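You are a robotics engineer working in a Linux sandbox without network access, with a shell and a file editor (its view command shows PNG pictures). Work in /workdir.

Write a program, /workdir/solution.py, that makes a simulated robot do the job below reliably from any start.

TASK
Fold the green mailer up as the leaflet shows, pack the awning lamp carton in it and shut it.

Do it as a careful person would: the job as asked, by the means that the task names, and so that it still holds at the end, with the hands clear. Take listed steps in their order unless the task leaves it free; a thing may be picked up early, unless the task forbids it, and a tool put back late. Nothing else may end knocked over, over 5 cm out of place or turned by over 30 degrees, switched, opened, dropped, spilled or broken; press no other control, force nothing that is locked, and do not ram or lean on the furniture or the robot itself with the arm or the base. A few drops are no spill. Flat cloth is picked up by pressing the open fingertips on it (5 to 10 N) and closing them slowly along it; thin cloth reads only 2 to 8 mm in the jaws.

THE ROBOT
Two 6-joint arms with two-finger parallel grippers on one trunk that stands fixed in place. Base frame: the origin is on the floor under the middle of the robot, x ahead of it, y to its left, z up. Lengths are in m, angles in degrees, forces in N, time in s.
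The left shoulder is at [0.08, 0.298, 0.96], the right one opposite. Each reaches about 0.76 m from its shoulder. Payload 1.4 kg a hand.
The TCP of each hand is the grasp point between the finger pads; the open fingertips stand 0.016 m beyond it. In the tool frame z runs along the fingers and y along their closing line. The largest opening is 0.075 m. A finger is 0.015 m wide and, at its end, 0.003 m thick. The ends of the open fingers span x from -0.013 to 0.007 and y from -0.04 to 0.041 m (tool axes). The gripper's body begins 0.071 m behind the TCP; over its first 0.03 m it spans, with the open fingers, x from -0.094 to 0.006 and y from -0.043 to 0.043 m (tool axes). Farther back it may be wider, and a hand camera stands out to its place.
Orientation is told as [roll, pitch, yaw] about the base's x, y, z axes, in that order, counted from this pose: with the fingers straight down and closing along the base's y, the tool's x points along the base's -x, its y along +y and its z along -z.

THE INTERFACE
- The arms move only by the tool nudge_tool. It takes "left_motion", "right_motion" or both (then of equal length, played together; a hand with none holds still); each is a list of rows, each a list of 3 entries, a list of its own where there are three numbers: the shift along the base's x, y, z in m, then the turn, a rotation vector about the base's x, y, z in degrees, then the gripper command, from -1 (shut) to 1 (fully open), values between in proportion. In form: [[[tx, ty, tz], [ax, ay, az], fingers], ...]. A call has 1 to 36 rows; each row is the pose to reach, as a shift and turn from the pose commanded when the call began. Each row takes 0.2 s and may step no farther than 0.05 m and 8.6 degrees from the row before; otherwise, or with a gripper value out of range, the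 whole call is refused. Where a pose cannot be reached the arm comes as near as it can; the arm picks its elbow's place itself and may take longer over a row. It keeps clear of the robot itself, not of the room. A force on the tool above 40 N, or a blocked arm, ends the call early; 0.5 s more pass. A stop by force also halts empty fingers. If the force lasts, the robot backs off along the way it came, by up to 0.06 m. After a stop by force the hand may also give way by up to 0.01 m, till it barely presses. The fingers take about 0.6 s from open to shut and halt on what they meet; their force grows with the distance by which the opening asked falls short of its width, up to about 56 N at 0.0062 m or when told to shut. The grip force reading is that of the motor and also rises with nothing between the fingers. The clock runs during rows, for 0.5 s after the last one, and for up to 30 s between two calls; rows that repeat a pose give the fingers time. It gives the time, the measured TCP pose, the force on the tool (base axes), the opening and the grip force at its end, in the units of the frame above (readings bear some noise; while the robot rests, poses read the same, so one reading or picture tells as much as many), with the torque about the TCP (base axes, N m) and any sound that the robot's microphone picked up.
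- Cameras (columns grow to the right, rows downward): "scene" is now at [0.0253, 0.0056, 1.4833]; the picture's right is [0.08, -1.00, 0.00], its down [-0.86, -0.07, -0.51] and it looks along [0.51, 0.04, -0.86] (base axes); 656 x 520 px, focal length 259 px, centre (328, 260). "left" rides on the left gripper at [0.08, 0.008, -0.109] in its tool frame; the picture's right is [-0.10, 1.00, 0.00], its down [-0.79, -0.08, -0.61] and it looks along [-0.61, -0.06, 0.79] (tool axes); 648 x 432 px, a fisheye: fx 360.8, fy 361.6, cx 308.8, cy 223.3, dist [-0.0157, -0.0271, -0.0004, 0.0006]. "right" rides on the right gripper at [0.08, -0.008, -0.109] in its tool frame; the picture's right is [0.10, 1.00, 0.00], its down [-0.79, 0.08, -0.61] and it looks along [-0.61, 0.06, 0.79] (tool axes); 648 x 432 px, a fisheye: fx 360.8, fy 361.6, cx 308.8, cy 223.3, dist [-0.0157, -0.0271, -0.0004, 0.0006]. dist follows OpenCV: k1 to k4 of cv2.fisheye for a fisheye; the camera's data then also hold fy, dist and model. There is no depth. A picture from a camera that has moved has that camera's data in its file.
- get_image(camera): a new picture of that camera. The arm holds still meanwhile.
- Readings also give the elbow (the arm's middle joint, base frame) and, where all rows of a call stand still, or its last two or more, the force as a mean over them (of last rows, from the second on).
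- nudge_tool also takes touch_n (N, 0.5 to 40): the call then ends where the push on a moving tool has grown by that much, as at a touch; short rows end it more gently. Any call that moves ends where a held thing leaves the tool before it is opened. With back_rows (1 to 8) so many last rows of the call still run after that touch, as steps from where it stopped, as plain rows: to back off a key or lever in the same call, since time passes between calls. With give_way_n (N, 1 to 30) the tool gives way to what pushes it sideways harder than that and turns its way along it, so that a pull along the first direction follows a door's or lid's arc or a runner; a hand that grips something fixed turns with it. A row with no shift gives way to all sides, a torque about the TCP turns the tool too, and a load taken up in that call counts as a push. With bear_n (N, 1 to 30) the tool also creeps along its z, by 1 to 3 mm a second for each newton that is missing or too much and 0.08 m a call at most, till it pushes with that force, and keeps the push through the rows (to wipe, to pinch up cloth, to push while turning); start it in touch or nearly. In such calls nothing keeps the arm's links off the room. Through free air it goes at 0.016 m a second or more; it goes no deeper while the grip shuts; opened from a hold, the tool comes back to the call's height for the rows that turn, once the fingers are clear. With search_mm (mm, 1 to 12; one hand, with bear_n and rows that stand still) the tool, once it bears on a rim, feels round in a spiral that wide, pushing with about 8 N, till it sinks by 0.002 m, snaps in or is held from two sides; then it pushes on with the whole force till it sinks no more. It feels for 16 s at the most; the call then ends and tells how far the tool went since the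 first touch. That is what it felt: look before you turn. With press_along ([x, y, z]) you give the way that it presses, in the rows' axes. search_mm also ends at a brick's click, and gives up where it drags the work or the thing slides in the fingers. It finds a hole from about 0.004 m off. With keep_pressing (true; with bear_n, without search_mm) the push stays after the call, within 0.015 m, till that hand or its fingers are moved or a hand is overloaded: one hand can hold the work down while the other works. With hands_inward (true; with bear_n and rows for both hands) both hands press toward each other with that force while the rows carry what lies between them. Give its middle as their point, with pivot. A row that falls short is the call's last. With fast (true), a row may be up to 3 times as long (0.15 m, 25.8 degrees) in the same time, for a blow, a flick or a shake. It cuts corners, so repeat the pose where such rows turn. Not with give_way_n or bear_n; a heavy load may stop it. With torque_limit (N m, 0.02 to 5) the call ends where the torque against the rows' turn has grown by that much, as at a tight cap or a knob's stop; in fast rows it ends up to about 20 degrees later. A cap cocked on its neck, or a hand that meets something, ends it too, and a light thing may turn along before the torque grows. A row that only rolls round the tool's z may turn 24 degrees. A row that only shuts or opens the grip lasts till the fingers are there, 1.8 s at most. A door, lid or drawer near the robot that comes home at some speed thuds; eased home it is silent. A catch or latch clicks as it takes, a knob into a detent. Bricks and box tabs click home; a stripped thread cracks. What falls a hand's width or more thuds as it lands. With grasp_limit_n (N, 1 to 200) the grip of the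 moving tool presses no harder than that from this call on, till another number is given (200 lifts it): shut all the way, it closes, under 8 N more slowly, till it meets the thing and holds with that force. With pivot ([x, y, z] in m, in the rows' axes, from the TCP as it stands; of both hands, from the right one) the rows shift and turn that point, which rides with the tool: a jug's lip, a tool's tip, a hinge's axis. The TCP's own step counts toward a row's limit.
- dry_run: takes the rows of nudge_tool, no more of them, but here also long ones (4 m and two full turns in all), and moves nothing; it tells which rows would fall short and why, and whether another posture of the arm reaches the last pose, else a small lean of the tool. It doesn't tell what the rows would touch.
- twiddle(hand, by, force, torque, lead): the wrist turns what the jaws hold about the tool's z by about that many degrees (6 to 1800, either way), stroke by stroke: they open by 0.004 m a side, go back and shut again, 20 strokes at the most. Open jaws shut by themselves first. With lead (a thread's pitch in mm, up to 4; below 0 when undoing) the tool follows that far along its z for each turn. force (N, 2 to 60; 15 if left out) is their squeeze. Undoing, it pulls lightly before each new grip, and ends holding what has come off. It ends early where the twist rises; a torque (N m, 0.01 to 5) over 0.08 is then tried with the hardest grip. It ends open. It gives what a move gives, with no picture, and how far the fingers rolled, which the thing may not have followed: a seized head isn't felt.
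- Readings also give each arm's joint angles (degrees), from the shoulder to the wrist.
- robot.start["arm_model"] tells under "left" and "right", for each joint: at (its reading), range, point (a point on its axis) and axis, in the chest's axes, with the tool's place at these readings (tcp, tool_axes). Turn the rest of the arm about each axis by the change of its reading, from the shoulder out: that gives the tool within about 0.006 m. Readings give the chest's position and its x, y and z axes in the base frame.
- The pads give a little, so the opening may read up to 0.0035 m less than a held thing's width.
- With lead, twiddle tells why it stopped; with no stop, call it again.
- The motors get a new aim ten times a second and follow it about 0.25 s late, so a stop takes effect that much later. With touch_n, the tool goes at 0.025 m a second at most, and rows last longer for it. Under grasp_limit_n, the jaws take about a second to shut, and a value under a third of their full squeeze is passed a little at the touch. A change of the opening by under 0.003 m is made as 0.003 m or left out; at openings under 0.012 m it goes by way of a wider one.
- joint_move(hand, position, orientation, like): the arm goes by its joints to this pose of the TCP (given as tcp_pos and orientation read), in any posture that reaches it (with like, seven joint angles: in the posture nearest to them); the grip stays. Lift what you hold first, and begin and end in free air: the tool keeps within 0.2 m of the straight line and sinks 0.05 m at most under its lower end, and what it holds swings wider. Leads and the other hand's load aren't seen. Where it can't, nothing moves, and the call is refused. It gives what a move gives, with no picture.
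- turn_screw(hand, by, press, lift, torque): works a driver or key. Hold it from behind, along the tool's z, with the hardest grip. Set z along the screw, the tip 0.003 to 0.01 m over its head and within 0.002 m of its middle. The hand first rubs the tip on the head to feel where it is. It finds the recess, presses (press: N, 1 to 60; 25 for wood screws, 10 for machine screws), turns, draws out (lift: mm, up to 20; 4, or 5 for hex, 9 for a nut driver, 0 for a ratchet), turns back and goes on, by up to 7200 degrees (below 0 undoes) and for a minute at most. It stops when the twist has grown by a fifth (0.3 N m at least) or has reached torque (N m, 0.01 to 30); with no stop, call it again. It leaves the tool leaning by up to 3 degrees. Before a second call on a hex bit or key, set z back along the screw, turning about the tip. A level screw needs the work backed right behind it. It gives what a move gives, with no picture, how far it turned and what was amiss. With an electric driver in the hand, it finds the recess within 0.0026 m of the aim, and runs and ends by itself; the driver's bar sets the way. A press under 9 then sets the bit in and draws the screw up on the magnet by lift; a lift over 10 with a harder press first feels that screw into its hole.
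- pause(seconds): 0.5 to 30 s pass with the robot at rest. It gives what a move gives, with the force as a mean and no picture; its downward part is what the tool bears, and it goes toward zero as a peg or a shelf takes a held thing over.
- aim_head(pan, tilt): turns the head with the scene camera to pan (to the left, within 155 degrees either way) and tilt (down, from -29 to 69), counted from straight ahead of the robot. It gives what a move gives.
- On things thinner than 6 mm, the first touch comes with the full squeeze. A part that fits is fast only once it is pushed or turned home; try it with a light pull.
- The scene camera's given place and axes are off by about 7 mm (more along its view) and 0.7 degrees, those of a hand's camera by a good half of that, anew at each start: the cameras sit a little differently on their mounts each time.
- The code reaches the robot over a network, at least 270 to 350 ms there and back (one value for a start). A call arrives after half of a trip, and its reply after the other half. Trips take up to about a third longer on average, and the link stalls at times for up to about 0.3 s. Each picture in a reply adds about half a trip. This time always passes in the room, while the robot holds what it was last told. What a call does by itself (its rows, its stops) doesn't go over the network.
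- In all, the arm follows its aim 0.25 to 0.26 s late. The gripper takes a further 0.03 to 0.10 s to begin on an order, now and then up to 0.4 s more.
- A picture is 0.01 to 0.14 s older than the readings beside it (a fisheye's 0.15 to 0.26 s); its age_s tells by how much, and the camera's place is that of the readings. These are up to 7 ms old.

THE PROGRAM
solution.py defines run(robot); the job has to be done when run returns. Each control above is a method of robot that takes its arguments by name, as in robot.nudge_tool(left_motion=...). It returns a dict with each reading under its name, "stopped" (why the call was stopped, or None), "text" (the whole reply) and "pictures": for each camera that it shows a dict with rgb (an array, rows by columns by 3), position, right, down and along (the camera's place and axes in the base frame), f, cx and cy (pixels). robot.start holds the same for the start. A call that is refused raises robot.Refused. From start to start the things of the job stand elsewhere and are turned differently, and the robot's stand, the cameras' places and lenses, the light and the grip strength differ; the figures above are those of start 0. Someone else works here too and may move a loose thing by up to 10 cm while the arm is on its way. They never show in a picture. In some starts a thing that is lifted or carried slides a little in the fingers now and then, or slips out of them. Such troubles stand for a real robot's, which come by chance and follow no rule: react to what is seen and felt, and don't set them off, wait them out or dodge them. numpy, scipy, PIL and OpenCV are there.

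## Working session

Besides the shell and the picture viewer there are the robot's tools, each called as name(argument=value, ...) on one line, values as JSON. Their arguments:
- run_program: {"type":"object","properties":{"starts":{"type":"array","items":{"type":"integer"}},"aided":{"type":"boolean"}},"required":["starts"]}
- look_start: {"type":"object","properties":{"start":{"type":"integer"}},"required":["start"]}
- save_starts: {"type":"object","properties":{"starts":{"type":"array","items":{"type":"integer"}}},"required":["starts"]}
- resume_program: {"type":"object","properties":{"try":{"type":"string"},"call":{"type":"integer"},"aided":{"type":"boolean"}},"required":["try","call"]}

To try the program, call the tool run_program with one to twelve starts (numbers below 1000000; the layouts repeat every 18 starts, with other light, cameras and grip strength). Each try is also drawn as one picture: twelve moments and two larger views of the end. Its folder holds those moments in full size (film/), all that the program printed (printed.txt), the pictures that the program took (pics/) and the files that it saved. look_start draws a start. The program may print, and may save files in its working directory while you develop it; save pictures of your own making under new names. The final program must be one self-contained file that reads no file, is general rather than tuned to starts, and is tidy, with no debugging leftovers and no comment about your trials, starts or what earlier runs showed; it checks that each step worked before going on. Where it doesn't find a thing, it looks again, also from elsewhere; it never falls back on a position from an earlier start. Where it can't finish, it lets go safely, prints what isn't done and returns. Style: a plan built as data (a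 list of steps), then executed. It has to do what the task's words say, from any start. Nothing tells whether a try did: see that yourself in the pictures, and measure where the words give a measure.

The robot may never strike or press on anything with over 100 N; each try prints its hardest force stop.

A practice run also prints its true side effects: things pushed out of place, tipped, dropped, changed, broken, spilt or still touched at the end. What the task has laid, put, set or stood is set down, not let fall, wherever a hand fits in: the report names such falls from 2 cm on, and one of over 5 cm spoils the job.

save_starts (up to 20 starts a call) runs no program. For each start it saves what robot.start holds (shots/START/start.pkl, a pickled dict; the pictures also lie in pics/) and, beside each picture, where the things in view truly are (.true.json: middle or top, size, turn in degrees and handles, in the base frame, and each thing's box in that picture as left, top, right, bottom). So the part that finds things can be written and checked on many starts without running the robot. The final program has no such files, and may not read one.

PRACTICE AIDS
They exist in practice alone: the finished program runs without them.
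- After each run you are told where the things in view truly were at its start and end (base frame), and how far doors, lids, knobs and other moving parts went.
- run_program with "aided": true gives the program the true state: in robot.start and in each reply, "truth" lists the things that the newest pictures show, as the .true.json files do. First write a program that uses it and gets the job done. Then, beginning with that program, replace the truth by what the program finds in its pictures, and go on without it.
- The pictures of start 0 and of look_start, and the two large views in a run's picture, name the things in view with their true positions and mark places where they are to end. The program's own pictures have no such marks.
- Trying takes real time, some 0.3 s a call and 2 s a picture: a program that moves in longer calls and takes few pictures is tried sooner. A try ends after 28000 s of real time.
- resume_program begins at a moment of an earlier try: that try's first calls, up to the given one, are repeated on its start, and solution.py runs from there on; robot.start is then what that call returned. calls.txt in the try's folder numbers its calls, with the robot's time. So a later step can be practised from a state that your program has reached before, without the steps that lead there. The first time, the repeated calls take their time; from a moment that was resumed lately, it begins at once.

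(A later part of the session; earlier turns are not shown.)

```bash
cd /workdir; cat src/kin.py src/body.py src/mount.py; sed -n 1,30p src/fit.py
```

```text
import time

import cv2
import numpy as np
from scipy import ndimage
from scipy.optimize import least_squares
from scipy.spatial.transform import Rotation

SIDES = ("left", "right")
MIRROR = {"left": -1.0, "right": 1.0}
DOWN = np.diag([-1.0, 1.0, -1.0])
WRIST_TO_TCP = np.array([0.044, 0.0, 0.1663])
UPPER_ARM, FOREARM, FOREARM_BEND, WRIST_LINK = 0.264, np.hypot(0.245, 0.06), np.arctan2(0.06, 0.245), 0.074
JOINT_LOW = np.radians([-148, -88, -88, -178, -88, -118])
JOINT_HIGH = np.radians([148, 118, 85, -2, 88, 118])


def vec(*values):
    return np.array(values, float)


def unit(v):
    return np.asarray(v, float) / np.linalg.norm(v)


def rx(a):
    c, s = np.cos(a), np.sin(a)
    return np.array([[1, 0, 0], [0, c, -s], [0, s, c]])


def ry(a):
    c, s = np.cos(a), np.sin(a)
    return np.array([[c, 0, s], [0, 1, 0], [-s, 0, c]])


def rz(a):
    c, s = np.cos(a), np.sin(a)
    return np.array([[c, -s, 0], [s, c, 0], [0, 0, 1]])


def turn(rotvec):
    return cv2.Rodrigues(np.asarray(rotvec, float))[0]


def rotvec(R):
    return Rotation.from_matrix(R).as_rotvec()


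def pose(R=np.eye(3), p=(0, 0, 0)):
    T = np.eye(4)
    T[:3, :3], T[:3, 3] = R, p
    return T


def inverse(T):
    return pose(T[:3, :3].T, -T[:3, :3].T @ T[:3, 3])


def apply(T, points):
    return np.asarray(points, float) @ T[:3, :3].T + T[:3, 3]


def blend(A, B, t):
    return pose(turn(t * rotvec(B[:3, :3] @ A[:3, :3].T)) @ A[:3, :3], (1 - t) * A[:3, 3] + t * B[:3, 3])


def gap(A, B):
    """Distance and angle between two poses."""
    return np.linalg.norm(A[:3, 3] - B[:3, 3]), np.linalg.norm(rotvec(B[:3, :3] @ A[:3, :3].T))


def arm_base(side):
    return vec(0.06, -0.3 * MIRROR[side], 0.96)


def chain(side, q):
    """Tool pose, and a point on and the direction of each joint's axis."""
    R0 = rz(q[0])
    R1, R2, R3 = R0 @ ry(q[1]), R0 @ ry(q[1] + q[2]), R0 @ ry(q[1] + q[2] + q[3])
    R4 = R3 @ rx(-q[4])
    R5 = R4 @ rz(-q[5]) @ DOWN
    shoulder = arm_base(side) + 0.02 * R0[:, 0]
    elbow = shoulder + UPPER_ARM * R1[:, 2]
    wrist = elbow + R2 @ vec(0.245, 0, 0.06)
    centre = wrist - WRIST_LINK * R3[:, 2]
    points = np.array([arm_base(side), shoulder, elbow, wrist, centre, centre])
    axes = np.array([R0[:, 2], R0[:, 1], R0[:, 1], R0[:, 1], -R3[:, 0], -R4[:, 2]])
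    return pose(R5, centre + R5 @ WRIST_TO_TCP), points, axes


def forward(side, q):
    return chain(side, q)[0]


def jacobian(side, q):
    T, points, axes = chain(side, q)
    return np.vstack([np.cross(axes, T[:3, 3] - points).T, axes.T])


def solve(side, T):
    """Joint angles for a tool pose, and the room (rad) left to the nearest limit; below 0: out of reach."""
    centre = T[:3, 3] - T[:3, :3] @ WRIST_TO_TCP - arm_base(side)
    yaw = np.arctan2(centre[1], centre[0])
    M = rz(-yaw) @ T[:3, :3] @ DOWN
    pitch = np.arctan2(M[0, 2], M[2, 2])
    swing = np.arcsin(np.clip(M[1, 2], -1, 1))
    roll = -np.arctan2(M[1, 0], M[1, 1])
    r = np.hypot(centre[0], centre[1]) - 0.02 + WRIST_LINK * np.sin(pitch)
    h = centre[2] + WRIST_LINK * np.cos(pitch)
    c = (r * r + h * h - UPPER_ARM ** 2 - FOREARM ** 2) / (2 * UPPER_ARM * FOREARM)
    bend = np.arccos(np.clip(c, -1, 1))
    shoulder = np.arctan2(r, h) - np.arctan2(FOREARM * np.sin(bend), UPPER_ARM + FOREARM * np.cos(bend))
    elbow = bend - np.pi / 2 + FOREARM_BEND
    q = vec(yaw, shoulder, elbow, pitch - shoulder - elbow, swing, roll)
    room = min((q - JOINT_LOW).min(), (JOINT_HIGH - q).min(), bend - 0.25 if c < 1 else 0.75 - c)
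    return q, room


def read_pose(reply, side):
    R = Rotation.from_euler("xyz", reply[side + "_orientation"], degrees=True).as_matrix() @ DOWN
    return pose(R, reply[side + "_tcp_pos"])


def read_joints(reply, side):
    a, s = np.radians(reply[side + "_joint angles"]), MIRROR[side]
    return vec(s * a[0], a[1], a[3] - np.pi / 2, a[4] - np.pi / 2, s * (a[5] - np.pi / 2), s * a[6])


def aim(pointing, back):
    """Tool axes: z along `pointing`, x (the camera's side) as near to `back` as can be."""
    z = unit(pointing)
    x = unit(np.asarray(back, float) - np.dot(back, z) * z)
    return np.column_stack([x, np.cross(z, x), z])


# An arm as balls: (frame, centre, radius). Frames: finger (y from the pad's face), tool, wrist link, forearm.
BALLS = [("finger", (0, 0.001, 0.012), 0.007), ("finger", (-0.002, 0.003, -0.009), 0.011),
         ("finger", (-0.034, 0.012, -0.036), 0.012), ("finger", (-0.087, 0.017, -0.062), 0.012),
         ("finger", (0, 0.016, -0.053), 0.012), ("finger", (-0.06, 0.014, -0.05), 0.012),
         ("finger", (-0.016, 0.007, -0.02), 0.01), ("tool", (-0.003, 0.036, -0.075), 0.012),
         ("tool", (-0.003, -0.036, -0.075), 0.012), ("tool", (-0.085, 0.036, -0.08), 0.012),
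         ("tool", (-0.085, -0.036, -0.08), 0.012), ("tool", (-0.044, 0, -0.112), 0.033),
         ("tool", (-0.044, 0, -0.168), 0.036), ("tool", (-0.09, 0, -0.102), 0.016), ("tool", (0.012, 0, -0.116), 0.013),
         ("tool", (0.05, 0, -0.116), 0.013), ("tool", (0.089, 0, -0.12), 0.021), ("wrist", (0.074, 0, 0), 0.036),
         ("wrist", (0.071, 0, 0.025), 0.034), ("wrist", (0.005, 0, 0.072), 0.053), ("forearm", (-0.06, 0, -0.023), 0.035),
         ("forearm", (-0.13, 0, -0.035), 0.038), ("forearm", (-0.2, 0, -0.05), 0.04)]
PLATFORM = vec(-0.3, -0.436, 0.784), vec(0.158, 0.436, 0.865)
BALL_FRAME = np.array([{"wrist": 1, "forearm": 2}.get(f, 0) for f, _, _ in BALLS] + [0] * 7)
BALL_CENTRE = np.array([c for _, c, _ in BALLS] + [vec(*c) * (1, -1, 1) for _, c, _ in BALLS[:7]])
BALL_RADIUS = np.array([r for _, _, r in BALLS + BALLS[:7]])
BALL_SPREAD = np.outer([0.5] * 7 + [0] * (len(BALLS) - 7) + [-0.5] * 7, vec(0, 1, 0))
WORKING = np.where(BALL_SPREAD[:, 1] == 0, 0, np.where(BALL_CENTRE[:, 2] < -0.03, 0.006, 1))


def balls(side, q, opening):
    T, points, _ = chain(side, q)
    frames = np.array([T, pose(rz(q[0]) @ ry(q[1:4].sum()), points[4]), pose(rz(q[0]) @ ry(q[1:3].sum()), points[3])])
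    F = frames[BALL_FRAME]
    return np.einsum("nij,nj->ni", F[:, :3, :3], BALL_CENTRE + opening * BALL_SPREAD) + F[:, :3, 3]


def body_clearance(side, centres):
    """Room between an arm's balls and the robot's platform and that arm's own foot."""
    outside = np.maximum(PLATFORM[0] - centres, centres - PLATFORM[1])
    platform = np.linalg.norm(np.maximum(outside, 0), axis=1) + np.minimum(outside.max(1), 0)
    foot = np.linalg.norm(centres[:, :2] - arm_base(side)[:2], axis=1) - 0.08 + 9 * (centres[:, 2] > 1.03)
    return (np.minimum(platform, foot) - BALL_RADIUS).min()


def arm_clearance(a, b):
    return (np.linalg.norm(a[:, None] - b, axis=2) - BALL_RADIUS[:, None] - BALL_RADIUS).min()


# A finger's outline as its hand's camera sees it: (x, outward from the pad's face, z) in the tool frame.
FINGER_OUTLINE = np.array([(0.006, 0.025, -0.055), (0.006, 0.0073, -0.0111), (0.006, 0.0025, 0.0159),
                           (0.006, -0.0004, 0.0147), (-0.0076, 0.0002, 0.016), (-0.043, 0.0008, -0.031)])


def nominal_mount(side):
    s = MIRROR[side]
    axes = np.column_stack([(0.0975 * s, 0.995, 0), (-0.7865, 0.077 * s, -0.613), (-0.61, 0.0595 * s, 0.79)])
    return pose(Rotation.from_matrix(axes).as_matrix(), (0.08, -0.0078 * s, -0.1096))


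def finger_rim(opening, outline=FINGER_OUTLINE, counts=(10, 12, 4, 5, 20)):
    """Points on both fingers' outlines, with a neighbour farther along each and the side on which the finger lies."""
    starts = np.vstack([np.linspace(a, b, 2 * n + 1)[1::2] for a, b, n in zip(outline, outline[1:], counts)])
    ends = starts + 1e-4 * np.repeat([unit(d) for d in np.diff(outline, axis=0)], counts, axis=0)
    both = [np.vstack([(p + (0, opening / 2, 0)) * (1, s, 1) for s in (1, -1)]) for p in (starts, ends)]
    return both[0], both[1], np.repeat([1, -1], len(starts))


def fit_mount(view, side, opening):
    """The camera's true pose on its hand, from where it sees the open fingers; also how many edge points agree."""
    light = np.log(cv2.GaussianBlur(view.rgb.astype(np.float32).max(2), (0, 0), 0.8) + 25)
    points, onward, sense = finger_rim(opening)
    sigma = vec(0.004, 0.004, 0.004, 0.007, 0.007, 0.007)

    def project(x, p=points):
        return view.pixels(apply(inverse(nominal_mount(side) @ nudged(x)), p))

    along = project(np.zeros(6), onward) - project(np.zeros(6))
    normal = along[:, ::-1] * (1, -1) * -sense[:, None] / np.linalg.norm(along, axis=1, keepdims=True)
    across = np.arange(-0.012, 0.0121, 0.0015)
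    trials = [vec(a, b, c, 0, 0, 0) for a in across for b in across for c in across[::2]]
    at = np.array([project(x) for x in trials])
    x = trials[np.argmax(np.minimum(sample(light, at + 4 * normal) - sample(light, at - 4 * normal), 0.4).sum(1))]
    for reach in (8, 4, 3):
        at, steps = project(x), np.arange(-reach - 1, reach + 1.1, 0.25)
        profile = np.exp(sample(light, at[:, None] + steps[:, None] * normal[:, None]))
        rise = profile[:, 8:] - profile[:, :-8]
        offset, good = steps[4:-4][rise.argmax(1)], rise.max(1) > 10
        J = np.column_stack([np.sum((project(x + 1e-3 * d) - at) * normal, 1) / 1e-3 for d in np.diag(sigma)])
        step = np.zeros(6)
        for width in (reach, 2, 1, 1):
            weight = good / (1 + ((offset - J @ step) / width) ** 2) ** 2
            step = np.linalg.solve(J.T @ (J * weight[:, None]) + np.eye(6), J.T @ (weight * offset) - x / sigma)
        x = x + step * sigma
    return nominal_mount(side) @ nudged(x), int(np.sum(good & (np.abs(offset - J @ step) < 1)))


def sample(image, pixels):
    shape = pixels.shape[:-1]
    flat = pixels.reshape(-1, 2).astype(np.float32)
    flat = np.pad(flat, ((0, -len(flat) % 256), (0, 0))).reshape(-1, 256, 2)
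    values = cv2.remap(image, flat[..., 0], flat[..., 1], cv2.INTER_LINEAR, borderValue=0)
    return values.reshape(-1, *image.shape[2:])[:int(np.prod(shape))].reshape(*shape, *image.shape[2:])


class Colours:
    """What each pixel of a picture shows: green card, the table's wood, or anything bright enough to be background."""

    def __init__(self, rgb):
        r, g, b = cv2.split(cv2.GaussianBlur(rgb.astype(np.float32), (0, 0), 0.7))
        over_red, over_blue = (g - r) / (g + r + 12), (g - b) / (g + b + 12)
        self.tint = g - r
        self.green = ((over_red > 0.09) & (over_blue > 0.05) & (over_blue > 0.3 * over_red) & (g > 22)).astype(np.float32)
        self.wood = ((over_red < -0.025) & (over_blue > 0.07) & (r > 70)).astype(np.float32)
        self.clear = np.maximum(self.wood, (over_red < 0.06) & (g > 100))


def silhouette(view, C, placed, names=PANELS):
    """Mask of the mailer as a camera sees it; C takes the mailer's frame to the camera's."""
    mask = np.zeros(view.rgb.shape[:2], np.uint8)
    for name in names:
        ring = apply(C @ placed[name], OUTLINES[name][2])
        if ring[:, 2].max() > 0:
            outline = np.round(np.clip(view.pixels(ring), -3000, 3000) * 8).astype(np.int32)
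            cv2.fillPoly(mask, [outline], 1, shift=3)
```

```bash
cd /workdir; cat src/motion.py exp/job.py exp/m6.py
```

```text
UP, RIGHT, AWAY = vec(0, 0, 1), vec(1, 0, 0), vec(0, 1, 0)
OPEN, TIP = 0.075, 0.0155
FAST, STEADY, GENTLE = 0.047, 0.015, 0.004
JOINT_FRICTION = np.radians([0.4, 0.88, 0.95, 1.05, 0.95, 1.0])
JOINT_STIFFNESS = vec(75, 75, 75, 13, 13, 10)


class Way:
    """A point on a hand's way: the tool's pose, the opening, the force and moment with which the fingertips push,
    and the longest row by which it is approached."""

    def __init__(self, T, opening, push=(0, 0, 0), twist=(0, 0, 0), pace=FAST):
        self.T, self.opening, self.push, self.twist, self.pace = T, opening, vec(*push), vec(*twist), pace

    def carried(self, M):
        return self.but(T=M @ self.T, push=M[:3, :3] @ self.push, twist=M[:3, :3] @ self.twist)

    def but(self, shift=(0, 0, 0), **changes):
        return Way(**{**vars(self), "T": pose(p=shift) @ self.T, **changes})

    def toward(self, other, t):
        return Way(blend(self.T, other.T, t), other.opening if other.opening == 0 else
                   (1 - t) * self.opening + t * other.opening,
                   (1 - t) * self.push + t * other.push, (1 - t) * self.twist + t * other.twist)


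def way(tip, R, opening, finger=None, **more):
    """The fingertips' middle at `tip`, or the inner edge of the end of the finger that lies toward `finger`."""
    across = 0 if finger is None else np.sign(R[:, 1] @ finger) * opening / 2
    return Way(pose(R, tip - R @ vec(0, across, TIP)), opening, **more)


def leaning(toward, degrees, camera):
    """Tool axes with the wrist leaning from the vertical toward a level direction."""
    a = np.radians(degrees)
    return aim(-np.sin(a) * unit(toward) - np.cos(a) * UP, camera)


def about(point, axis, degrees):
    R = turn(unit(axis) * np.radians(degrees))
    return pose(R, point - R @ point)


class Arm:
    """One arm: what it was told, what it reads, and how its true joint angles differ from those."""

    def __init__(self, side, reply):
        self.side, self.out = side, MIRROR[side] * RIGHT
        self.offset, self.holding, self.load = np.zeros(6), None, None
        self.note(reply)
        self.asked = self.opening
        self.restart(reply)

    def note(self, reply):
        self.joints = solve(self.side, read_pose(reply, self.side))[0]
        self.opening, self.squeeze = reply[self.side + "_opening"], reply[self.side + "_gripper_force"]

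    def restart(self, reply):
        self.command, self.want, self.aim = read_pose(reply, self.side), self.joints, self.joints
        self.lead, self.push, self.twist = np.zeros(6), np.zeros(3), np.zeros(3)

    def catch_up(self):
        """Infers what the arm is commanded to, after the robot has cut a motion short."""
        self.want, self.push, self.twist = self.joints, np.zeros(3), np.zeros(3)
        self.aim = self.joints + JOINT_FRICTION * self.lead
        self.command = forward(self.side, self.aim)

    def measured(self):
        return forward(self.side, self.joints + self.offset)

    def wanted(self):
        return Way(forward(self.side, self.want + self.offset), self.asked, self.push, self.twist)

    def command_for(self, goal):
        """The pose to command so that the soft joints, against their friction, bring the tool to the goal."""
        q = np.clip(solve(self.side, goal.T)[0] - self.offset, JOINT_LOW, JOINT_HIGH)
        self.lead = np.clip(self.lead + (q - self.want) / np.radians(0.25), -1, 1)
        self.want, self.asked, self.push, self.twist = q, goal.opening, goal.push, goal.twist
        self.aim = np.clip(q + JOINT_FRICTION * self.lead + self.strain(q, goal), JOINT_LOW, JOINT_HIGH)
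        return forward(self.side, self.aim)

    def strain(self, q, goal):
        """How far the joints yield under the push of a way."""
        wrench = np.r_[goal.push, goal.twist + np.cross(TIP * goal.T[:3, 2], goal.push)]
        return jacobian(self.side, q).T @ wrench / JOINT_STIFFNESS if wrench.any() else 0.0


class Rig:
    """The robot's two arms."""

    def __init__(self, robot):
        self.robot, self.reply = robot, robot.start
        self.arms = {side: Arm(side, robot.start) for side in SIDES}

    def note(self, reply):
        self.reply = reply
        for arm in self.arms.values():
            arm.note(reply)
            if reply["stopped"]:
                arm.restart(reply)

    def other(self, arm):
        return self.arms["left" if arm.side == "right" else "right"]

    def move(self, ways, grip=None):
        """Takes each arm through its list of ways, given in the base frame; tells whether it got through unstopped."""
        count = max(map(len, ways.values()))
        ways = {arm: [arm.wanted()] + path + path[-1:] * (count - len(path)) for arm, path in ways.items()}
        rows = {arm: [] for arm in ways}
        last = {arm: arm.command for arm in ways}

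        def parts(pairs, length, angle):
            return max(int(max(d / length, np.degrees(a) / angle)) + 1 for d, a in (gap(A, B) for A, B in pairs))

        for k in range(count):
            n = parts([(path[k].T, path[k + 1].T) for path in ways.values()], min(p[k + 1].pace for p in ways.values()), 8)
            for i in range(n):
                goals = {arm: arm.command_for(path[k].toward(path[k + 1], (i + 1) / n)) for arm, path in ways.items()}
                m = parts([(last[arm], goals[arm]) for arm in ways], 0.049, 8.4)
                for arm in ways:
                    rows[arm] += [(blend(last[arm], goals[arm], (j + 1) / m), arm.asked) for j in range(m)]
                last = goals
        for k in range(0, max(map(len, rows.values())), 36):
            motions = {"grasp_limit_n": grip} if grip else {}
            for arm in ways:
                C, arm.command = arm.command, rows[arm][k:k + 36][-1][0]
                motions[arm.side + "_motion"] = [
                    [(T[:3, 3] - C[:3, 3]).tolist(), np.degrees(rotvec(T[:3, :3] @ C[:3, :3].T)).tolist(),
                     float(np.clip(2 * opening / OPEN - 1, -1, 1))] for T, opening in rows[arm][k:k + 36]]
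            self.note(self.robot.nudge_tool(**motions))
            if self.reply["stopped"]:
                return False
            if "out of reach" in self.reply["text"]:
                for arm in ways:
                    arm.catch_up()
                return False
        return True
import pickle
np.set_printoptions(precision=4, suppress=True, linewidth=170)
_out=open('log.txt','w')
def print(*a): _out.write(' '.join(map(str,a))+'\n'); _out.flush()
SIM=globals().get('SIM')
GRID=[vec(0,0,0,a,b,c)*np.pi/180 for a in sorted(np.arange(-7.5,7.6,1.5),key=abs) for b in sorted(np.arange(-7.5,7.6,1.5),key=abs) for c in (0,-4,4)]
SHORT={'front wall':'front','back wall':'back','lid':'lid','tuck flap':'flap'}
for _s in SIDES:
    SHORT.update({_s+' front ear':_s+' front ear',_s+' back ear':_s+' back ear',_s+' outer wall':_s+' outer',_s+' wall top':_s+' top',_s+' inner wall':_s+' inner',_s+' lid wing':_s+' wing'})
ABBR={n:''.join(w[0] for w in n.split()).upper() if ' ' in n else n for n in PANELS}
class Failed(Exception): pass
class Job(Rig):
    def __init__(self,robot):
        super().__init__(robot); self.angles={n:0.0 for n in PANELS if n!='floor'}; self.when={}; self.calls=0; self.clicks=0; self.log=[]; self.states={}; self.seen=set(); self.t0=time.time(); self.memo={}; self.shown={}
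        self.leaflet=place_at(*(SIM.leaflet if SIM else (0.677,0.185,-90))); self.truth(robot.start); self.box=self.true_box; self.angle=dict(self.angles)
        if not (SIM and SIM.P.get('blind')) and 'STATE' not in globals():
            for s,a in self.arms.items(): a.mount=fit_mount(View(robot.start['pictures'][s]),s,0.075)[0]
        if 'STATE' in globals():
            st=pickle.loads(STATE)
            for s,a in self.arms.items(): a.__dict__.update(st.pop(s)); a.holding=a.holding and Way(**a.holding)
            self.__dict__.update(st)
    def truth(self,r):
        for t in r.get('truth') or []:
            n=t['name'][13:]
            if t['name']=='green mailer': self.true_box=pose(rz(np.radians(t['yaw'])),[t['centre'][0],t['centre'][1],0.74]); self.tilt=(t['tilt'],round(t['centre'][2]*1e3-741.5))
            elif n in SHORT: self.angles[SHORT[n]]=t['now']; self.when[SHORT[n]]=self.calls
            elif 'carton' in t['name']: self.carton=pose(rz(np.radians(t['yaw'])),t['centre'])
    def state(self): return pickle.dumps({**{s:{**vars(a),'holding':a.holding and vars(a.holding)} for s,a in self.arms.items()},**{k:getattr(self,k) for k in ('calls','seen','box','angle','angles','true_box','memo','carton')}})
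    def note(self,r):
        (super().note(r) if 'left_opening' in r else None); self.truth(r); self.calls+=1; self.clicks+=r['text'].count('click'); self.states[self.calls]=self.state()
        extra=[l for l in r['text'].split('\n') if l.strip() and not l.startswith(('left_','right_','chest','head','time_s','stops so far','left joints','right joints'))]
        if extra and not r.get('pictures'): print('   TEXT',self.calls,' '.join(extra)[:230])
        self.log.append(dict(call=self.calls,want={s:a.want for s,a in self.arms.items()},offset={s:a.offset for s,a in self.arms.items()},r=r,box=self.true_box,angles=dict(self.angles)))
    def go(self,arm,*ways,step=FAST,degrees=0,must=True,**kw):
        ways=[w.but(pace=min(w.pace,step)) for w in ways]
        for w in ways:
            q,room=solve(arm.side,self.box@w.T)
            if room<0 and not SIM: print('   NO ROOM',arm.side,np.degrees(q).round()); break
        o=self.other(arm)
        if o.holding and not o.push.any(): h=o.holding; self.move({o:[h.but(push=t*h.push,twist=t*h.twist) for t in (0.3,0.6,0.85,1)]})
        ok=self.move({arm:[w.carried(self.box) for w in ways]},**kw); self.expect(ok or not must,'stopped'); return ok
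    def expect(self,ok,what):
        if not ok: raise Failed(what)
    def now(self,arm): return arm.wanted().carried(inverse(self.box))
    def tips(self,arm):
        T=inverse(self.true_box)@(SIM.body(arm.side+'T') if SIM else arm.measured())
        return apply(T,vec(0,0,TIP))
    def show(self,tag,**kw):
        if not SIM and globals().get('PICS') and tag not in ('tilted','pinched','caught','landed','narrowed','stage'):
            for c in PICS: self.note(self.robot.get_image(camera=c))
        B=self.true_box
        print(f"[{self.calls}] {tag} {self.reply['time_s']:.0f}s @{B[0,3]*1e3:.0f},{B[1,3]*1e3:.0f},{np.degrees(np.arctan2(B[1,0],B[0,0])):.0f}"+(f' tilt{self.tilt}' if self.tilt[0] or abs(self.tilt[1])>1 else ''),
              ' '.join(f"{s[0]}{(self.tips(a)*1e3).round().astype(int).tolist()}w{a.opening*1e3:.0f}".replace(' ','') for s,a in self.arms.items() if self.tips(a)[2]<0.2 or a.opening<0.07),
              ' '.join(f'{ABBR[k]}={v:.0f}' for k,v in self.angles.items() if abs(v-self.shown.get(k,0))>2.5))
        if SIM and SIM.P.get('contacts'): print('      ',' '.join(f'{a}|{b}:{f:.1f}' for (a,b),f in sorted(SIM.contacts().items(),key=lambda x:-x[1])[:12] if f>0.4 and 'carton' not in a).replace('left','L').replace('right','R'))
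        self.shown={k:v if abs(v-self.shown.get(k,0))>2.5 else self.shown.get(k,0) for k,v in self.angles.items()}
        if SIM and SIM.P.get('film'): SIM.film.append((tag,SIM.shot(**{**SIM.P.get('view',{}),**kw})))
    def look(self,arm):
        s=arm.side
        if SIM and SIM.P.get('blind'):
            self.note(self.robot.pause(seconds=0.2)); self.box=self.true_box; self.angle=dict(self.angles); e=SIM.P.get('err',0)
            arm.offset=solve(s,pose(p=SIM.rng.normal(0,e,3))@SIM.body(s+'T'))[0]-arm.joints; return
        if globals().get('PICS'): [self.note(self.robot.get_image(camera=c)) for c in ('scene',self.other(arm).side)]
        r=self.robot.get_image(camera=s); self.note(r); V=View(r['pictures'][s]); self.box=self.true_box; self.angle=dict(self.angles)
        first=s not in self.seen; self.seen.add(s); q=arm.joints; M=arm.mount; dq0=arm.offset; C0=inverse(arm.measured()@M)@self.box; x0=np.zeros(6)
        if first:
            k=best_overlap(V,[nudged(x)@C0 for x in GRID],fold(self.angle))
            F=Fit([(V,lambda x:nudged(x)@C0)],lambda x:self.angle,[0.015]*3+[0.07]*3,GRID[k],reaches=(24,16,10,6))
            x0=solve(s,self.box@inverse(nudged(F.x)@C0)@inverse(M))[0]-q-dq0
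        F=Fit([(V,lambda x:inverse(forward(s,q+dq0+x)@M)@self.box)],lambda x:self.angle,np.radians([1,1,1,2,2,2])*(3 if first else 0.6),x0,reaches=(20,12,6,3))
        before=arm.measured()
        if F.count>30: arm.offset=dq0+F.x
        print('   look',s,F.count,round(F.rms,2),np.degrees(arm.offset).round(1),'moved',(self.box[:3,:3].T@(arm.measured()-before)[:3,3]*1000).round(1))
        self.states[self.calls]=self.state()
    def bare_places(self,arm): return [pose(rz(np.radians(a)),(0.33,-0.22*MIRROR[arm.side],0.756)) for a in (90,45,135,0)]
    def refresh(self): self.box=self.true_box; self.angle=dict(self.angles)
def run(robot):
    job=Job(robot)
    try: main(job)
    except Failed as e: job.show('FAILED '+str(e))
    except Exception:
        import traceback; print(traceback.format_exc())
    if not SIM: pickle.dump(dict(log=job.log,states=job.states),open('log.pkl','wb')); print('real',round(time.time()-job.t0))
    return job
def leave(job,arm): let_go(job,arm); park(job,arm)
def plan(job):
    s=job.memo.setdefault('side','left' if job.box[1,3]>0 else 'right'); L=job.arms[s]; R=job.other(L); o=L.out; m=MIRROR[s]; t=R.side
    if 'variant' not in job.memo: job.memo['variant']=SIM.P.get('variant',0) if SIM else int(job.robot.start['pictures']['scene']['f']*10)%2
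    W=(SIM and SIM.P.get('W')) or globals().get('WORK',(0.41,0.17,-90)); W=(W[0],-m*W[1],W[2] if m<0 else -180-W[2]); W1=(job.memo.setdefault('x1',min(W[0],max(0.295,job.box[0,3]))),*W[1:])
    def place(x,y,yaw): return place_at(x,-m*y,yaw if m<0 else -180-yaw)
    across=[(b,l,b) for l in (25,35,45) for b in (90,70,50,30)]
    def flap(a): g=MIRROR[a.side]; return (sweep,a,a.side+' outer',(g*0.158,-0.005),(g*0.238,-0.005),slanted(leaning(a.out,45,-AWAY),range(8,41,4)),92,(a.side+' top',a.side+' inner'))
    def front_ear(a): g=MIRROR[a.side]; return (sweep,a,a.side+' front ear',(g*0.15,-0.095),(g*0.166,-0.095),[(leaning(k*a.out-AWAY,l,c),leaning(a.out,l,c)) for l in (20,30) for k in (2.5,1.2) for c in (a.out-0.5*AWAY,a.out,a.out-AWAY)],168)
    def back_ear(a): g=MIRROR[a.side]; return (sweep,a,a.side+' back ear',(g*0.147,0.093),(g*0.1665,0.093),slanted(leaning(a.out,40,-AWAY),range(0,41,4)),170)
    def back_ear_up(a): g=MIRROR[a.side]; return (sweep,a,a.side+' back ear',(g*0.147,0.105),(g*0.1665,0.105),[leaning(-AWAY+k*a.out,l,-AWAY+c*a.out) for l in (25,35) for k in (0,0.5) for c in (0,1,5)],168)
    def holder(a,u=0.05,v=-0.015,f=14): return (hold,a,u*a.out+v*AWAY,across,f)
    return [(park,R),(pry,L,s+' back ear'),(drag,L,s+' back ear',place_at(*W1)),                               #0..2
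      (pry,L,s+' inner'),(pry,L,t+' back ear'),(pry,L,t+' inner'),(stand_by,L),                          #3..6
      holder(R,0.03,0.05),back_ear(L),(stand_by,R),holder(L,0.02,0.05),back_ear(R),(stand_by,L),            #7..12
      holder(R,0.05,-0.03),(raise_back,L,False),(raise_back,L,False,30),(leave,R),                          #13..16
      (drag,L,s+' inner',place_at(*W)),                                        #17
      (raise_front,R),   #18
      (stand_by,R),(let_go,L),(hold_front,L),front_ear(R),flap(R),(stand_by,R),(unpinch,L),(stand_by,L),(hold_front,R),front_ear(L),flap(L),  #19..29
      (raise_back,L,True),(set_front,R),(ease_back,L),(roll,R,True),  #30..33
      (unpinch,L),(roll,L,False),(press_top,L),(stand_by,L),  #34..37
      (move_box,R,place(.39,.17,-66)),(press_top,R),(hold_box,R,{'lid':2,s+' wing':120}),(fold_wing,L),(stand_by,R),  #38..42
      (move_box,L,place(.37,.14,-108)),(hold_box,L,{'lid':-25,'flap':60,t+' wing':120}),(fold_flap,R),(fold_wing,R),(stand_by,R),(stand_by,L),  #43..48
      (pack,R),(stand_by,R),(close_lid,L),(park,L),(park,R)] #49..53
def main(job):
    P=plan(job); a,b=(SIM and SIM.P.get('range')) or globals().get('RANGE',(0,99))
    if SIM and a>0: [(park(job,x),job.look(x)) for x in job.arms.values()]
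    if not SIM: job.note(job.robot.aim_head(pan=20*np.sign(job.box[1,3]),tilt=60))
    for k,(f,*args) in list(enumerate(P))[a:b]:
        print('==',k,f.__name__,args[0].side,args[1] if len(args)>1 and isinstance(args[1],str) else ''); f(job,*args)
    print('END',{ABBR[k]:round(v) for k,v in job.angles.items() if k in('front','back','lid','flap','left wing','right wing')})
```

```bash
cd /workdir; sed -n 1,345p exp/steps.py
```

```text
def crease(name, angles={}):
    """A panel's crease in the mailer's frame: a point on it, and its direction."""
    parent, point, axis, _ = PANELS[name]
    M = fold(angles)[parent]
    return apply(M, vec(*point, CARD / 2)), M[:3, :3] @ vec(*axis, 0)


def steps(a, b, size):
    return np.linspace(a, b, int(np.ceil(abs(b - a) / size)) + 1)[1:]


def along(w, distance):
    return w.but(shift=distance * w.T[:3, 2])


def slack(w):
    return w.but(push=(0, 0, 0), twist=(0, 0, 0))


def place_at(x, y, yaw):
    return pose(rz(np.radians(yaw)), (x, y, 0.74))


def rim_planes(outline):
    corners = cv2.convexHull(np.float32(outline))[:, 0].astype(float)
    edges = np.roll(corners, -1, 0) - corners
    normals = edges[:, ::-1] * (1, -1) / np.linalg.norm(edges, axis=1, keepdims=True)
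    return normals, np.sum(normals * corners, 1)


RIMS = {name: rim_planes(panel[3]) for name, panel in PANELS.items()}


def beside(name, points):
    """How far outside a panel's rim points of the flat blank lie; below 0 on the panel."""
    return (points[:, :2] @ RIMS[name][0].T - RIMS[name][1]).max(1)


def card_clearance(placed, points):
    """How far points lie from the nearest panel."""
    local = {name: apply(inverse(M), points) for name, M in placed.items()}
    return np.min([np.hypot(np.maximum(beside(name, p), 0), p[:, 2] - CARD / 2) for name, p in local.items()], 0) - CARD / 2


def leaflet_clearance(foot, points):
    """How far points lie from the leaflet's board, which leans back from a foot line on the table."""
    local = apply(inverse(foot @ pose(rx(np.radians(60)))), points)
    outside = np.abs(local - (0, 0.15, -0.02)) - (0.21, 0.15, 0.02)
    return np.linalg.norm(np.maximum(outside, 0), axis=1) + np.minimum(outside.max(1), 0)


def postures_of(job, arm, w):
    """The joint angles that an arm truly has at a way, and those that it is told."""
    q = solve(arm.side, job.box @ w.T)[0]
    return q, q - arm.offset + arm.strain(q, w.carried(job.box))


def room(job, arm, w, placed=None, whole=False, partner=None):
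    """How much room an arm has at a way: to its joints' limits, the robot's body, the table, the other arm and the card."""
    other, turning = job.other(arm), solve(arm.side, job.box @ w.T)[1]
    q, told = postures_of(job, arm, w)
    centres, as_told = balls(arm.side, q, w.opening), balls(arm.side, told, w.opening)
    theirs = postures_of(job, other, partner) if partner else (other.joints + other.offset, other.aim)
    radius = BALL_RADIUS - (0 if whole else WORKING)
    found = [0.15 * min(turning, (told - JOINT_LOW).min(), (JOINT_HIGH - told).min(), 1.35 - abs(q[4])), body_clearance(arm.side, as_told),
             0.05 * (min(q[2], told[2]) + np.pi / 2 - FOREARM_BEND - 0.25),
             (centres[:, 2] - radius - job.box[2, 3]).min(), (leaflet_clearance(job.leaflet, centres) - BALL_RADIUS).min(),
             *[arm_clearance(a, balls(other.side, b, (partner or other).opening)) for a, b in zip((centres, as_told), theirs)]]
    if placed:
        found.append((card_clearance(placed, apply(inverse(job.box), centres)) - radius).min())
    if placed and arm.load is not None:
        found.append(min(card_clearance(placed, apply(w.T, arm.load)).min() + 0.005, apply(w.T, arm.load)[:, 2].min()))
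    return min(found)


def best_of(options, rooms_of, need=0.012):
    """The first option that leaves room enough everywhere, else the one that leaves most."""
    best, most = None, -np.inf
    for k, option in enumerate(options):
        least = np.inf
        for free in rooms_of(option):
            least = min(least, free)
            if least <= most:
                break
        if least > most:
            best, most, index = option, least, k
        if most >= need:
            break
    if (index or most < need) and len(options) > 14: print('   option', index, 'of', len(options), round(most, 3))
    return best


def first_with_room(job, arm, options, make, need=0.012):
    """`make` gives an option's ways, each with the crease angles that have changed by then."""
    return best_of(options, lambda o: (room(job, arm, w, fold({**job.angle, **angles})) for w, angles in make(o)), need)


def by_joints(job, arm, a, b):
    """Ways from one way to another with the tool's place going straight and the wrist's joints turning evenly."""
    qa, qb = (solve(arm.side, job.box @ w.T)[0] for w in (a, b))
    count = int(max(gap(a.T, b.T)[0] / 0.045, np.abs(qb - qa).max() / 0.135)) + 1
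    return [Way(pose(job.box[:3, :3].T @ forward(arm.side, qa + t * (qb - qa))[:3, :3], a.toward(b, t).T[:3, 3]),
                a.toward(b, t).opening) for t in np.arange(1, count + 1) / count]


def travel(job, arm, goal):
    """Takes the hand through free air, by the shortest of some detours that keeps it clear of everything."""
    if goal.opening < arm.opening - 0.01 and arm.load is None:
        job.go(arm, slack(job.now(arm)).but(opening=goal.opening), grip=200)
    here, placed = slack(job.now(arm)), fold(job.angle)

    def lifted(w, height, shift):
        return w.but(shift=UP * max(0, height - w.T[2, 3]) + shift)

    shifts = [vec(0, 0, 0), -0.05 * AWAY, 0.07 * arm.out - 0.03 * AWAY, 0.04 * AWAY]
    routes = [[here, lifted(here, h, a), lifted(goal, h, b), goal] for h in (0.08, 0.12, 0.16, 0.2, 0.25) for a in shifts for b in shifts]
    routes.sort(key=lambda r: sum(gap(a.T, b.T)[0] for a, b in zip(r, r[1:])))
    direct = by_joints(job, arm, here, goal)
    for offset in sorted(np.random.default_rng(0).normal(0, 0.09, (120, 3)), key=np.linalg.norm):
        between = lifted(direct[len(direct) // 2], 0.1, vec(*offset[:2], abs(offset[2])))
        routes.append([here, lifted(here, 0.08, 0), between, lifted(goal, 0.08, 0), goal])
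    ends = [(w.T[:3, 3], room(job, arm, w, placed, True)) for w in (here, goal)]
    best, most = None, -np.inf
    for route in routes:
        path, spare = [w for a, b in zip(route, route[1:]) for w in by_joints(job, arm, a, b)], 0.0
        for w in path:
            need = min([0.025] + [free - 0.002 + 0.15 * np.linalg.norm(w.T[:3, 3] - p) for p, free in ends])
            spare = min(spare, room(job, arm, w, placed, True) - need)
            if spare <= most:
                break
        if spare > most:
            best, most = path, spare
        if most > -0.001:
            break
    if most < -0.001 or min(f for _, f in ends) < 0.005: print('   travel spare', round(most, 3), [round(f, 3) for _, f in ends])
    job.go(arm, *best, step=0.047, degrees=8.2)


def park(job, arm):
    job.refresh()
    travel(job, arm, way(vec(0.23, -0.52 * MIRROR[arm.side], 0.94), leaning(vec(-1, 0, 0), 0, vec(-1, 0, 0)), OPEN).carried(inverse(job.box)))


def pry_way(name, option, z, lean, push=(0, 0, 0), opening=OPEN, inward=0.0):
    """The open hand over a flat panel, one fingertip just short of its crease and the other just beyond its end."""
    root, out, length, camera = STARTS[name]
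    a = np.radians(option[1])
    return way(root + (length + 0.006 - OPEN + inward) * out + (z + 0.006 * abs(np.sin(a))) * UP, leaning(out, lean, camera) @ ry(-a), opening, -out, push=push)


def pry_option(job, arm, name):
    return first_with_room(job, arm, [(tilt, slant) for tilt in (38, 33) for slant in range(0, 41, 4)], lambda o: [
        (pry_way(name, o, z, lean, -f * UP), {}) for z, lean, f in ((0.06, 3, 0), (0, 3, 0), (0, 3, 11), (0, -o[0], 11), (0.04, -o[0], 0))])


def pry(job, arm, name, again=3):
    """Starts a flat panel: one finger holds its root down, the other lifts its end by friction."""
    job.refresh()
    _, out, length, _ = STARTS[name]
    stiff = name == "front"
    option, variant = pry_option(job, arm, name), 1 if stiff else job.memo.get('variant', 0)

    def at(*args, **more):
        return pry_way(name, option, *args, **more)

    def tilted(leans, push, inward):
        return [at(CARD + 0.0025 * np.sin(np.radians(max(0, -a))), a, push, length, inward).but(opening=0) for a in leans]

    level = 3.0
    travel(job, arm, at(0.05, level))
    job.look(arm)
    job.go(arm, at(0.022, level), step=0.02)
    job.look(arm)
    force = min(PP['press'] if stiff else 11, *(0.054 / give(job, arm, at(0, a), UP) for a in (level, -option[0])))
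    press = -force * UP
    for _ in range(2):
        if job.go(arm, at(0.009, level), *[at(CARD, level, t * press) for t in (0, 0.2, 0.45, 0.7, 1, 1)], step=0.0035, must=False):
            break
    job.show('landed')
    if variant == 0:
        job.go(arm, *[at(CARD, a, press, length - 0.003, 0.003) for a in (1.2, 1.2, 0.6, 0.6)], grip=200)
        caught = job.go(arm, *tilted([0, -1.5, -4], press, 0.005), grip=round(0.42 * force, 1), must=False)
    else:
        caught = job.go(arm, *tilted([*np.arange(level, -2, -0.4), -2.8, -4], press, 0.003), grip=round(0.42 * force, 1), must=False)
    job.show('caught')
    if caught and arm.opening > 0.6 * length:
        job.go(arm, *tilted(np.linspace(-4, -option[0], 11), press - stiff * PP['push'] * out, 0.004), grip=round(0.42 * force + stiff * PP['more'], 1), must=False)
    print('   press', round(force, 1), option, variant)
    job.show('tilted')
    here = job.now(arm).but(opening=OPEN)
    here = here.but(shift=(OPEN - arm.opening + 0.004) / 2 * np.sign(here.T[:3, 1] @ out) * here.T[:3, 1])
    job.go(arm, here.but(push=0.5 * here.push * UP), slack(here).but(shift=0.005 * UP), slack(here).but(shift=0.04 * UP), at(0.07, -10), grip=200)
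    job.show('pried')
    job.refresh()
    if job.angle[name] < 8 and again:
        job.memo['variant'] = 1 - variant
        return pry(job, arm, name, again - 1)
    job.expect(job.angle[name] > 8, 'pry')


# Where a flat panel is started: a point on its crease, the way to its end, its length, and the camera's side.
STARTS = {"front": (vec(-0.035, -HALF_V, 0), -AWAY, 0.0629, -RIGHT),
          **{f"{side} inner": (s * INNER_U * RIGHT, s * RIGHT, 0.061, -AWAY) for side, s in MIRROR.items()},
          **{f"{side} back ear": (vec(s * EAR_U, 0.093, 0), s * RIGHT, 0.0624, -AWAY) for side, s in MIRROR.items()},
          **{f"{side} wing": (vec(s * WING_U, 0.208, 0), s * RIGHT, 0.0542, -AWAY) for side, s in MIRROR.items()}}


def holding(job, arm, spot, posture, force, against=(0, 0, 0)):
    """Shut fingers that press on the floor, no harder than the joints bear.
    A posture is the wrist's bearing (from the robot's side outward), its lean, and the camera's bearing."""
    toward, camera = (np.sin(a) * arm.out - np.cos(a) * AWAY for a in np.radians((posture[0], posture[2])))
    w = way(spot + 0.004 * UP, leaning(toward, posture[1], camera), 0, push=vec(*against) - UP)
    return w.but(push=w.push * min(force, 0.15 / np.abs(arm.strain(solve(arm.side, job.box @ w.T)[0], w.carried(job.box))).max()))


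def bear_down(job, arm, w, pace=0.025):
    """Lands and presses; the height at which the hand has come to rest tells how far to command it."""
    job.go(arm, slack(w).but(shift=0.016 * UP, pace=pace), slack(w).but(pace=GENTLE), *[w.but(push=f * w.push * UP) for f in (0.05, 0.15, 0.3, 0.45, 0.6)])
    for shares in ((0.7, 0.8, 0.9), (1,)):
        w = w.but(shift=(inverse(job.box) @ arm.measured() - w.T)[:3, 3] * UP)
        job.go(arm, *[w.but(push=f * w.push) for f in shares])
    arm.holding = arm.wanted()
    job.show('holds')


def hold(job, arm, spot, postures, force=10):
    """Presses the floor down with the fingertips."""
    job.refresh()
    w = first_with_room(job, arm, [holding(job, arm, spot, p, force) for p in postures], lambda w: [(w, {}), (slack(w).but(shift=0.08 * UP), {})])
    travel(job, arm, slack(w).but(shift=0.07 * UP))
    job.look(arm)
    bear_down(job, arm, w)


def let_go(job, arm):
    arm.holding = None
    here = job.now(arm)
    free = slack(here)
    top = first_with_room(job, arm, [free.but(shift=h * UP + d * (arm.out - AWAY)) for h in (0.12, 0.09, 0.06) for d in (0, 0.02)], lambda w: [(w, {})])
    job.go(arm, here.but(push=0.5 * here.push), free, free.but(shift=0.03 * UP), top)


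def spring(name, angle, start=0.0):
    """The moment with which a crease resists when it is folded on from where it rested."""
    length = {"front": 0.3, "back": 0.34, "lid": 0.28, "flap": 0.26, "ear": 0.058, "outer": 0.133, "top": 0.127, "wing": 0.12, "inner": 0.127}
    sense = np.sign(angle - start)
    bent = sense * angle - max(sense * start, 0.59 * (sense * angle - 15))
    return sense * STIFFNESS * length[name.split()[-1]] * np.radians(bent + min(5, bent))


STIFFNESS = 1.0
FINGER_PROFILE = np.array([(-0.07, -0.094, 0.027), (-0.055, -0.075, 0.025), (-0.033, -0.045, 0.016), (-0.0111, -0.026, 0.0073), (0.016, -0.0076, 0.0025)])
SHUT_FINGERS = np.array([(x, side * np.interp(z, *FINGER_PROFILE[:, [0, 2]].T), z - TIP) for z in np.linspace(-0.07, 0.016, 44)
                         for x in np.linspace(np.interp(z, *FINGER_PROFILE[:, :2].T), 0.006, 9) for side in (-1, 1)]
                        + [(x, y, z - TIP) for x in np.linspace(-0.094, 0.006, 6) for y in (-0.043, 0.043) for z in (-0.071, -0.08, -0.09)])


def behind(names, angles, point, R, sense=1):
    """Where the tip of shut fingers is when they touch panels from outside, as near to a point of the first as can be."""
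    placed = fold(angles)
    tip, normal = apply(placed[names[0]], point), sense * placed[names[0]][:3, 2]
    sunk = 0.0
    for name in names:
        points = apply(inverse(placed[name]), tip + SHUT_FINGERS @ R.T)
        sunk = max([sunk, *CARD / 2 + sense * (points[beside(name, points) < 0, 2] - CARD / 2)])
    return tip - sunk * normal, normal


def fold_along(job, arm, at, stages, fine, most=2.8, gain=1.0):
    """Follows a course in stages; `at` gives a loaded way and the direction in which it advances.
    Where the hand trails, the card is stiffer than thought, and it pushes harder."""

    def scaled(x):
        w, onward = at(x)
        return w.but(push=w.push + (gain - 1) * (w.push @ onward) * onward)

    for a, b in zip(stages, stages[1:]):
        ways = list(map(scaled, steps(a, b, fine)))
        for _ in range(3):
            if not job.go(arm, *ways, step=0.015, must=False):
                job.show('cut short')
                return
            goal, onward = at(b)
            short, force = (goal.T - inverse(job.box) @ arm.measured())[:3, 3] @ onward, goal.push @ onward
            J = onward @ job.box[:3, :3].T @ jacobian(arm.side, arm.joints + arm.offset)[:3]
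            missing = short / (J / JOINT_STIFFNESS @ J)
            job.show('stage'); print('      to', round(b), 'short', round(short * 1e3, 1), 'model', round(force, 1), 'gain', round(gain, 2), 'missing', round(missing, 1), 'dq', np.degrees(arm.aim - arm.joints).round(), job.reply[arm.side + '_wrist_force'])
            gain = np.clip(gain + np.clip(missing, -2, 2) * force / (force ** 2 + 6), 0.8, most)
            if short < 0.008 or gain >= most:
                break
            ways = [job.now(arm).toward(scaled(b), 0.5), scaled(b)]


def rock(job, arm, degrees=14):
    """Presses the raised lid down a little, so that the blank rocks on its back crease and the front comes off the table."""

    def at(spot, R, sunk):
        angles = {**job.angle, "back": job.angle["back"] - sunk}
        return way(behind(["lid"], angles, vec(*spot, CARD), R, -1)[0], R, 0)

    options = [((u * MIRROR[arm.side], v), leaning(toward, lean, toward)) for v in (0.17, 0.15) for u in (0.05, 0.03) for lean in (25, 35, 45)
               for toward in (unit(arm.out - AWAY), unit(0.5 * arm.out - AWAY))]
    option = options[first_with_room(job, arm, range(len(options)), lambda k: [
        (at(*options[k], sunk), {"back": job.angle["back"] - max(0, sunk)}) for sunk in (-25, 0, degrees)])]
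    travel(job, arm, at(*option, -25))
    job.look(arm)
    job.go(arm, *[at(*option, sunk) for sunk in steps(-25, degrees, 4)], step=0.008)
    job.show('rocked')
    return [at(*option, sunk) for sunk in steps(degrees, -20, 4)]


class Sweep:
    """The course of shut fingers that fold a panel from behind. They touch at `near`, or toward `far` while the table
    is in the way, and turn from the first of two postures to the last."""

    def __init__(self, job, names, near, far, start, to, postures):
        self.angle, self.names, self.near, self.far = dict(job.angle), names, vec(*near, 0), vec(*far, 0)
        self.start, self.to, self.postures = start, to, [pose(R) for R in postures]
        M = self.placed(start)[names[0]]
        outward = M[:3, :3] @ unit(self.far - self.near)
        self.flat = M[2, 2] > 0.8
        self.aside = unit(outward * (1, 1, 0)) if self.flat else unit(0.6 * outward - M[:3, 2] * (1, 1, 0))

    def angles(self, angle):
        return {**self.angle, self.names[0]: angle}

    def placed(self, angle):
        return fold(self.angles(angle))

    def end(self, angle):
        return apply(self.placed(angle)[self.names[-1]], self.far)

    def at(self, angle, loaded=True):
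        R = blend(self.postures[0], self.postures[-1], max(0, angle - self.start) / (self.to - self.start))[:3, :3]
        lowest = 0.005 + self.flat * (angle < 90) * 0.85 * (self.end(min(angle, 60)) - self.end(self.start))[2]
        for t in np.linspace(0, 1, 25):
            tip, normal = behind(self.names, self.angles(angle), self.near + t * (self.far - self.near), R)
            if tip[2] >= lowest:
                break
        on_edge = np.clip(normal @ R[:, 2] / -0.3, 0, 1)
        toward = unit(normal - 0.65 * on_edge * (normal @ R[:, 2]) * R[:, 2])
        pivot, axis = crease(self.names[0], self.angle)
        lever = max(np.cross(tip + on_edge * (self.end(angle) - tip) - pivot, toward) @ axis, 0.03)
```

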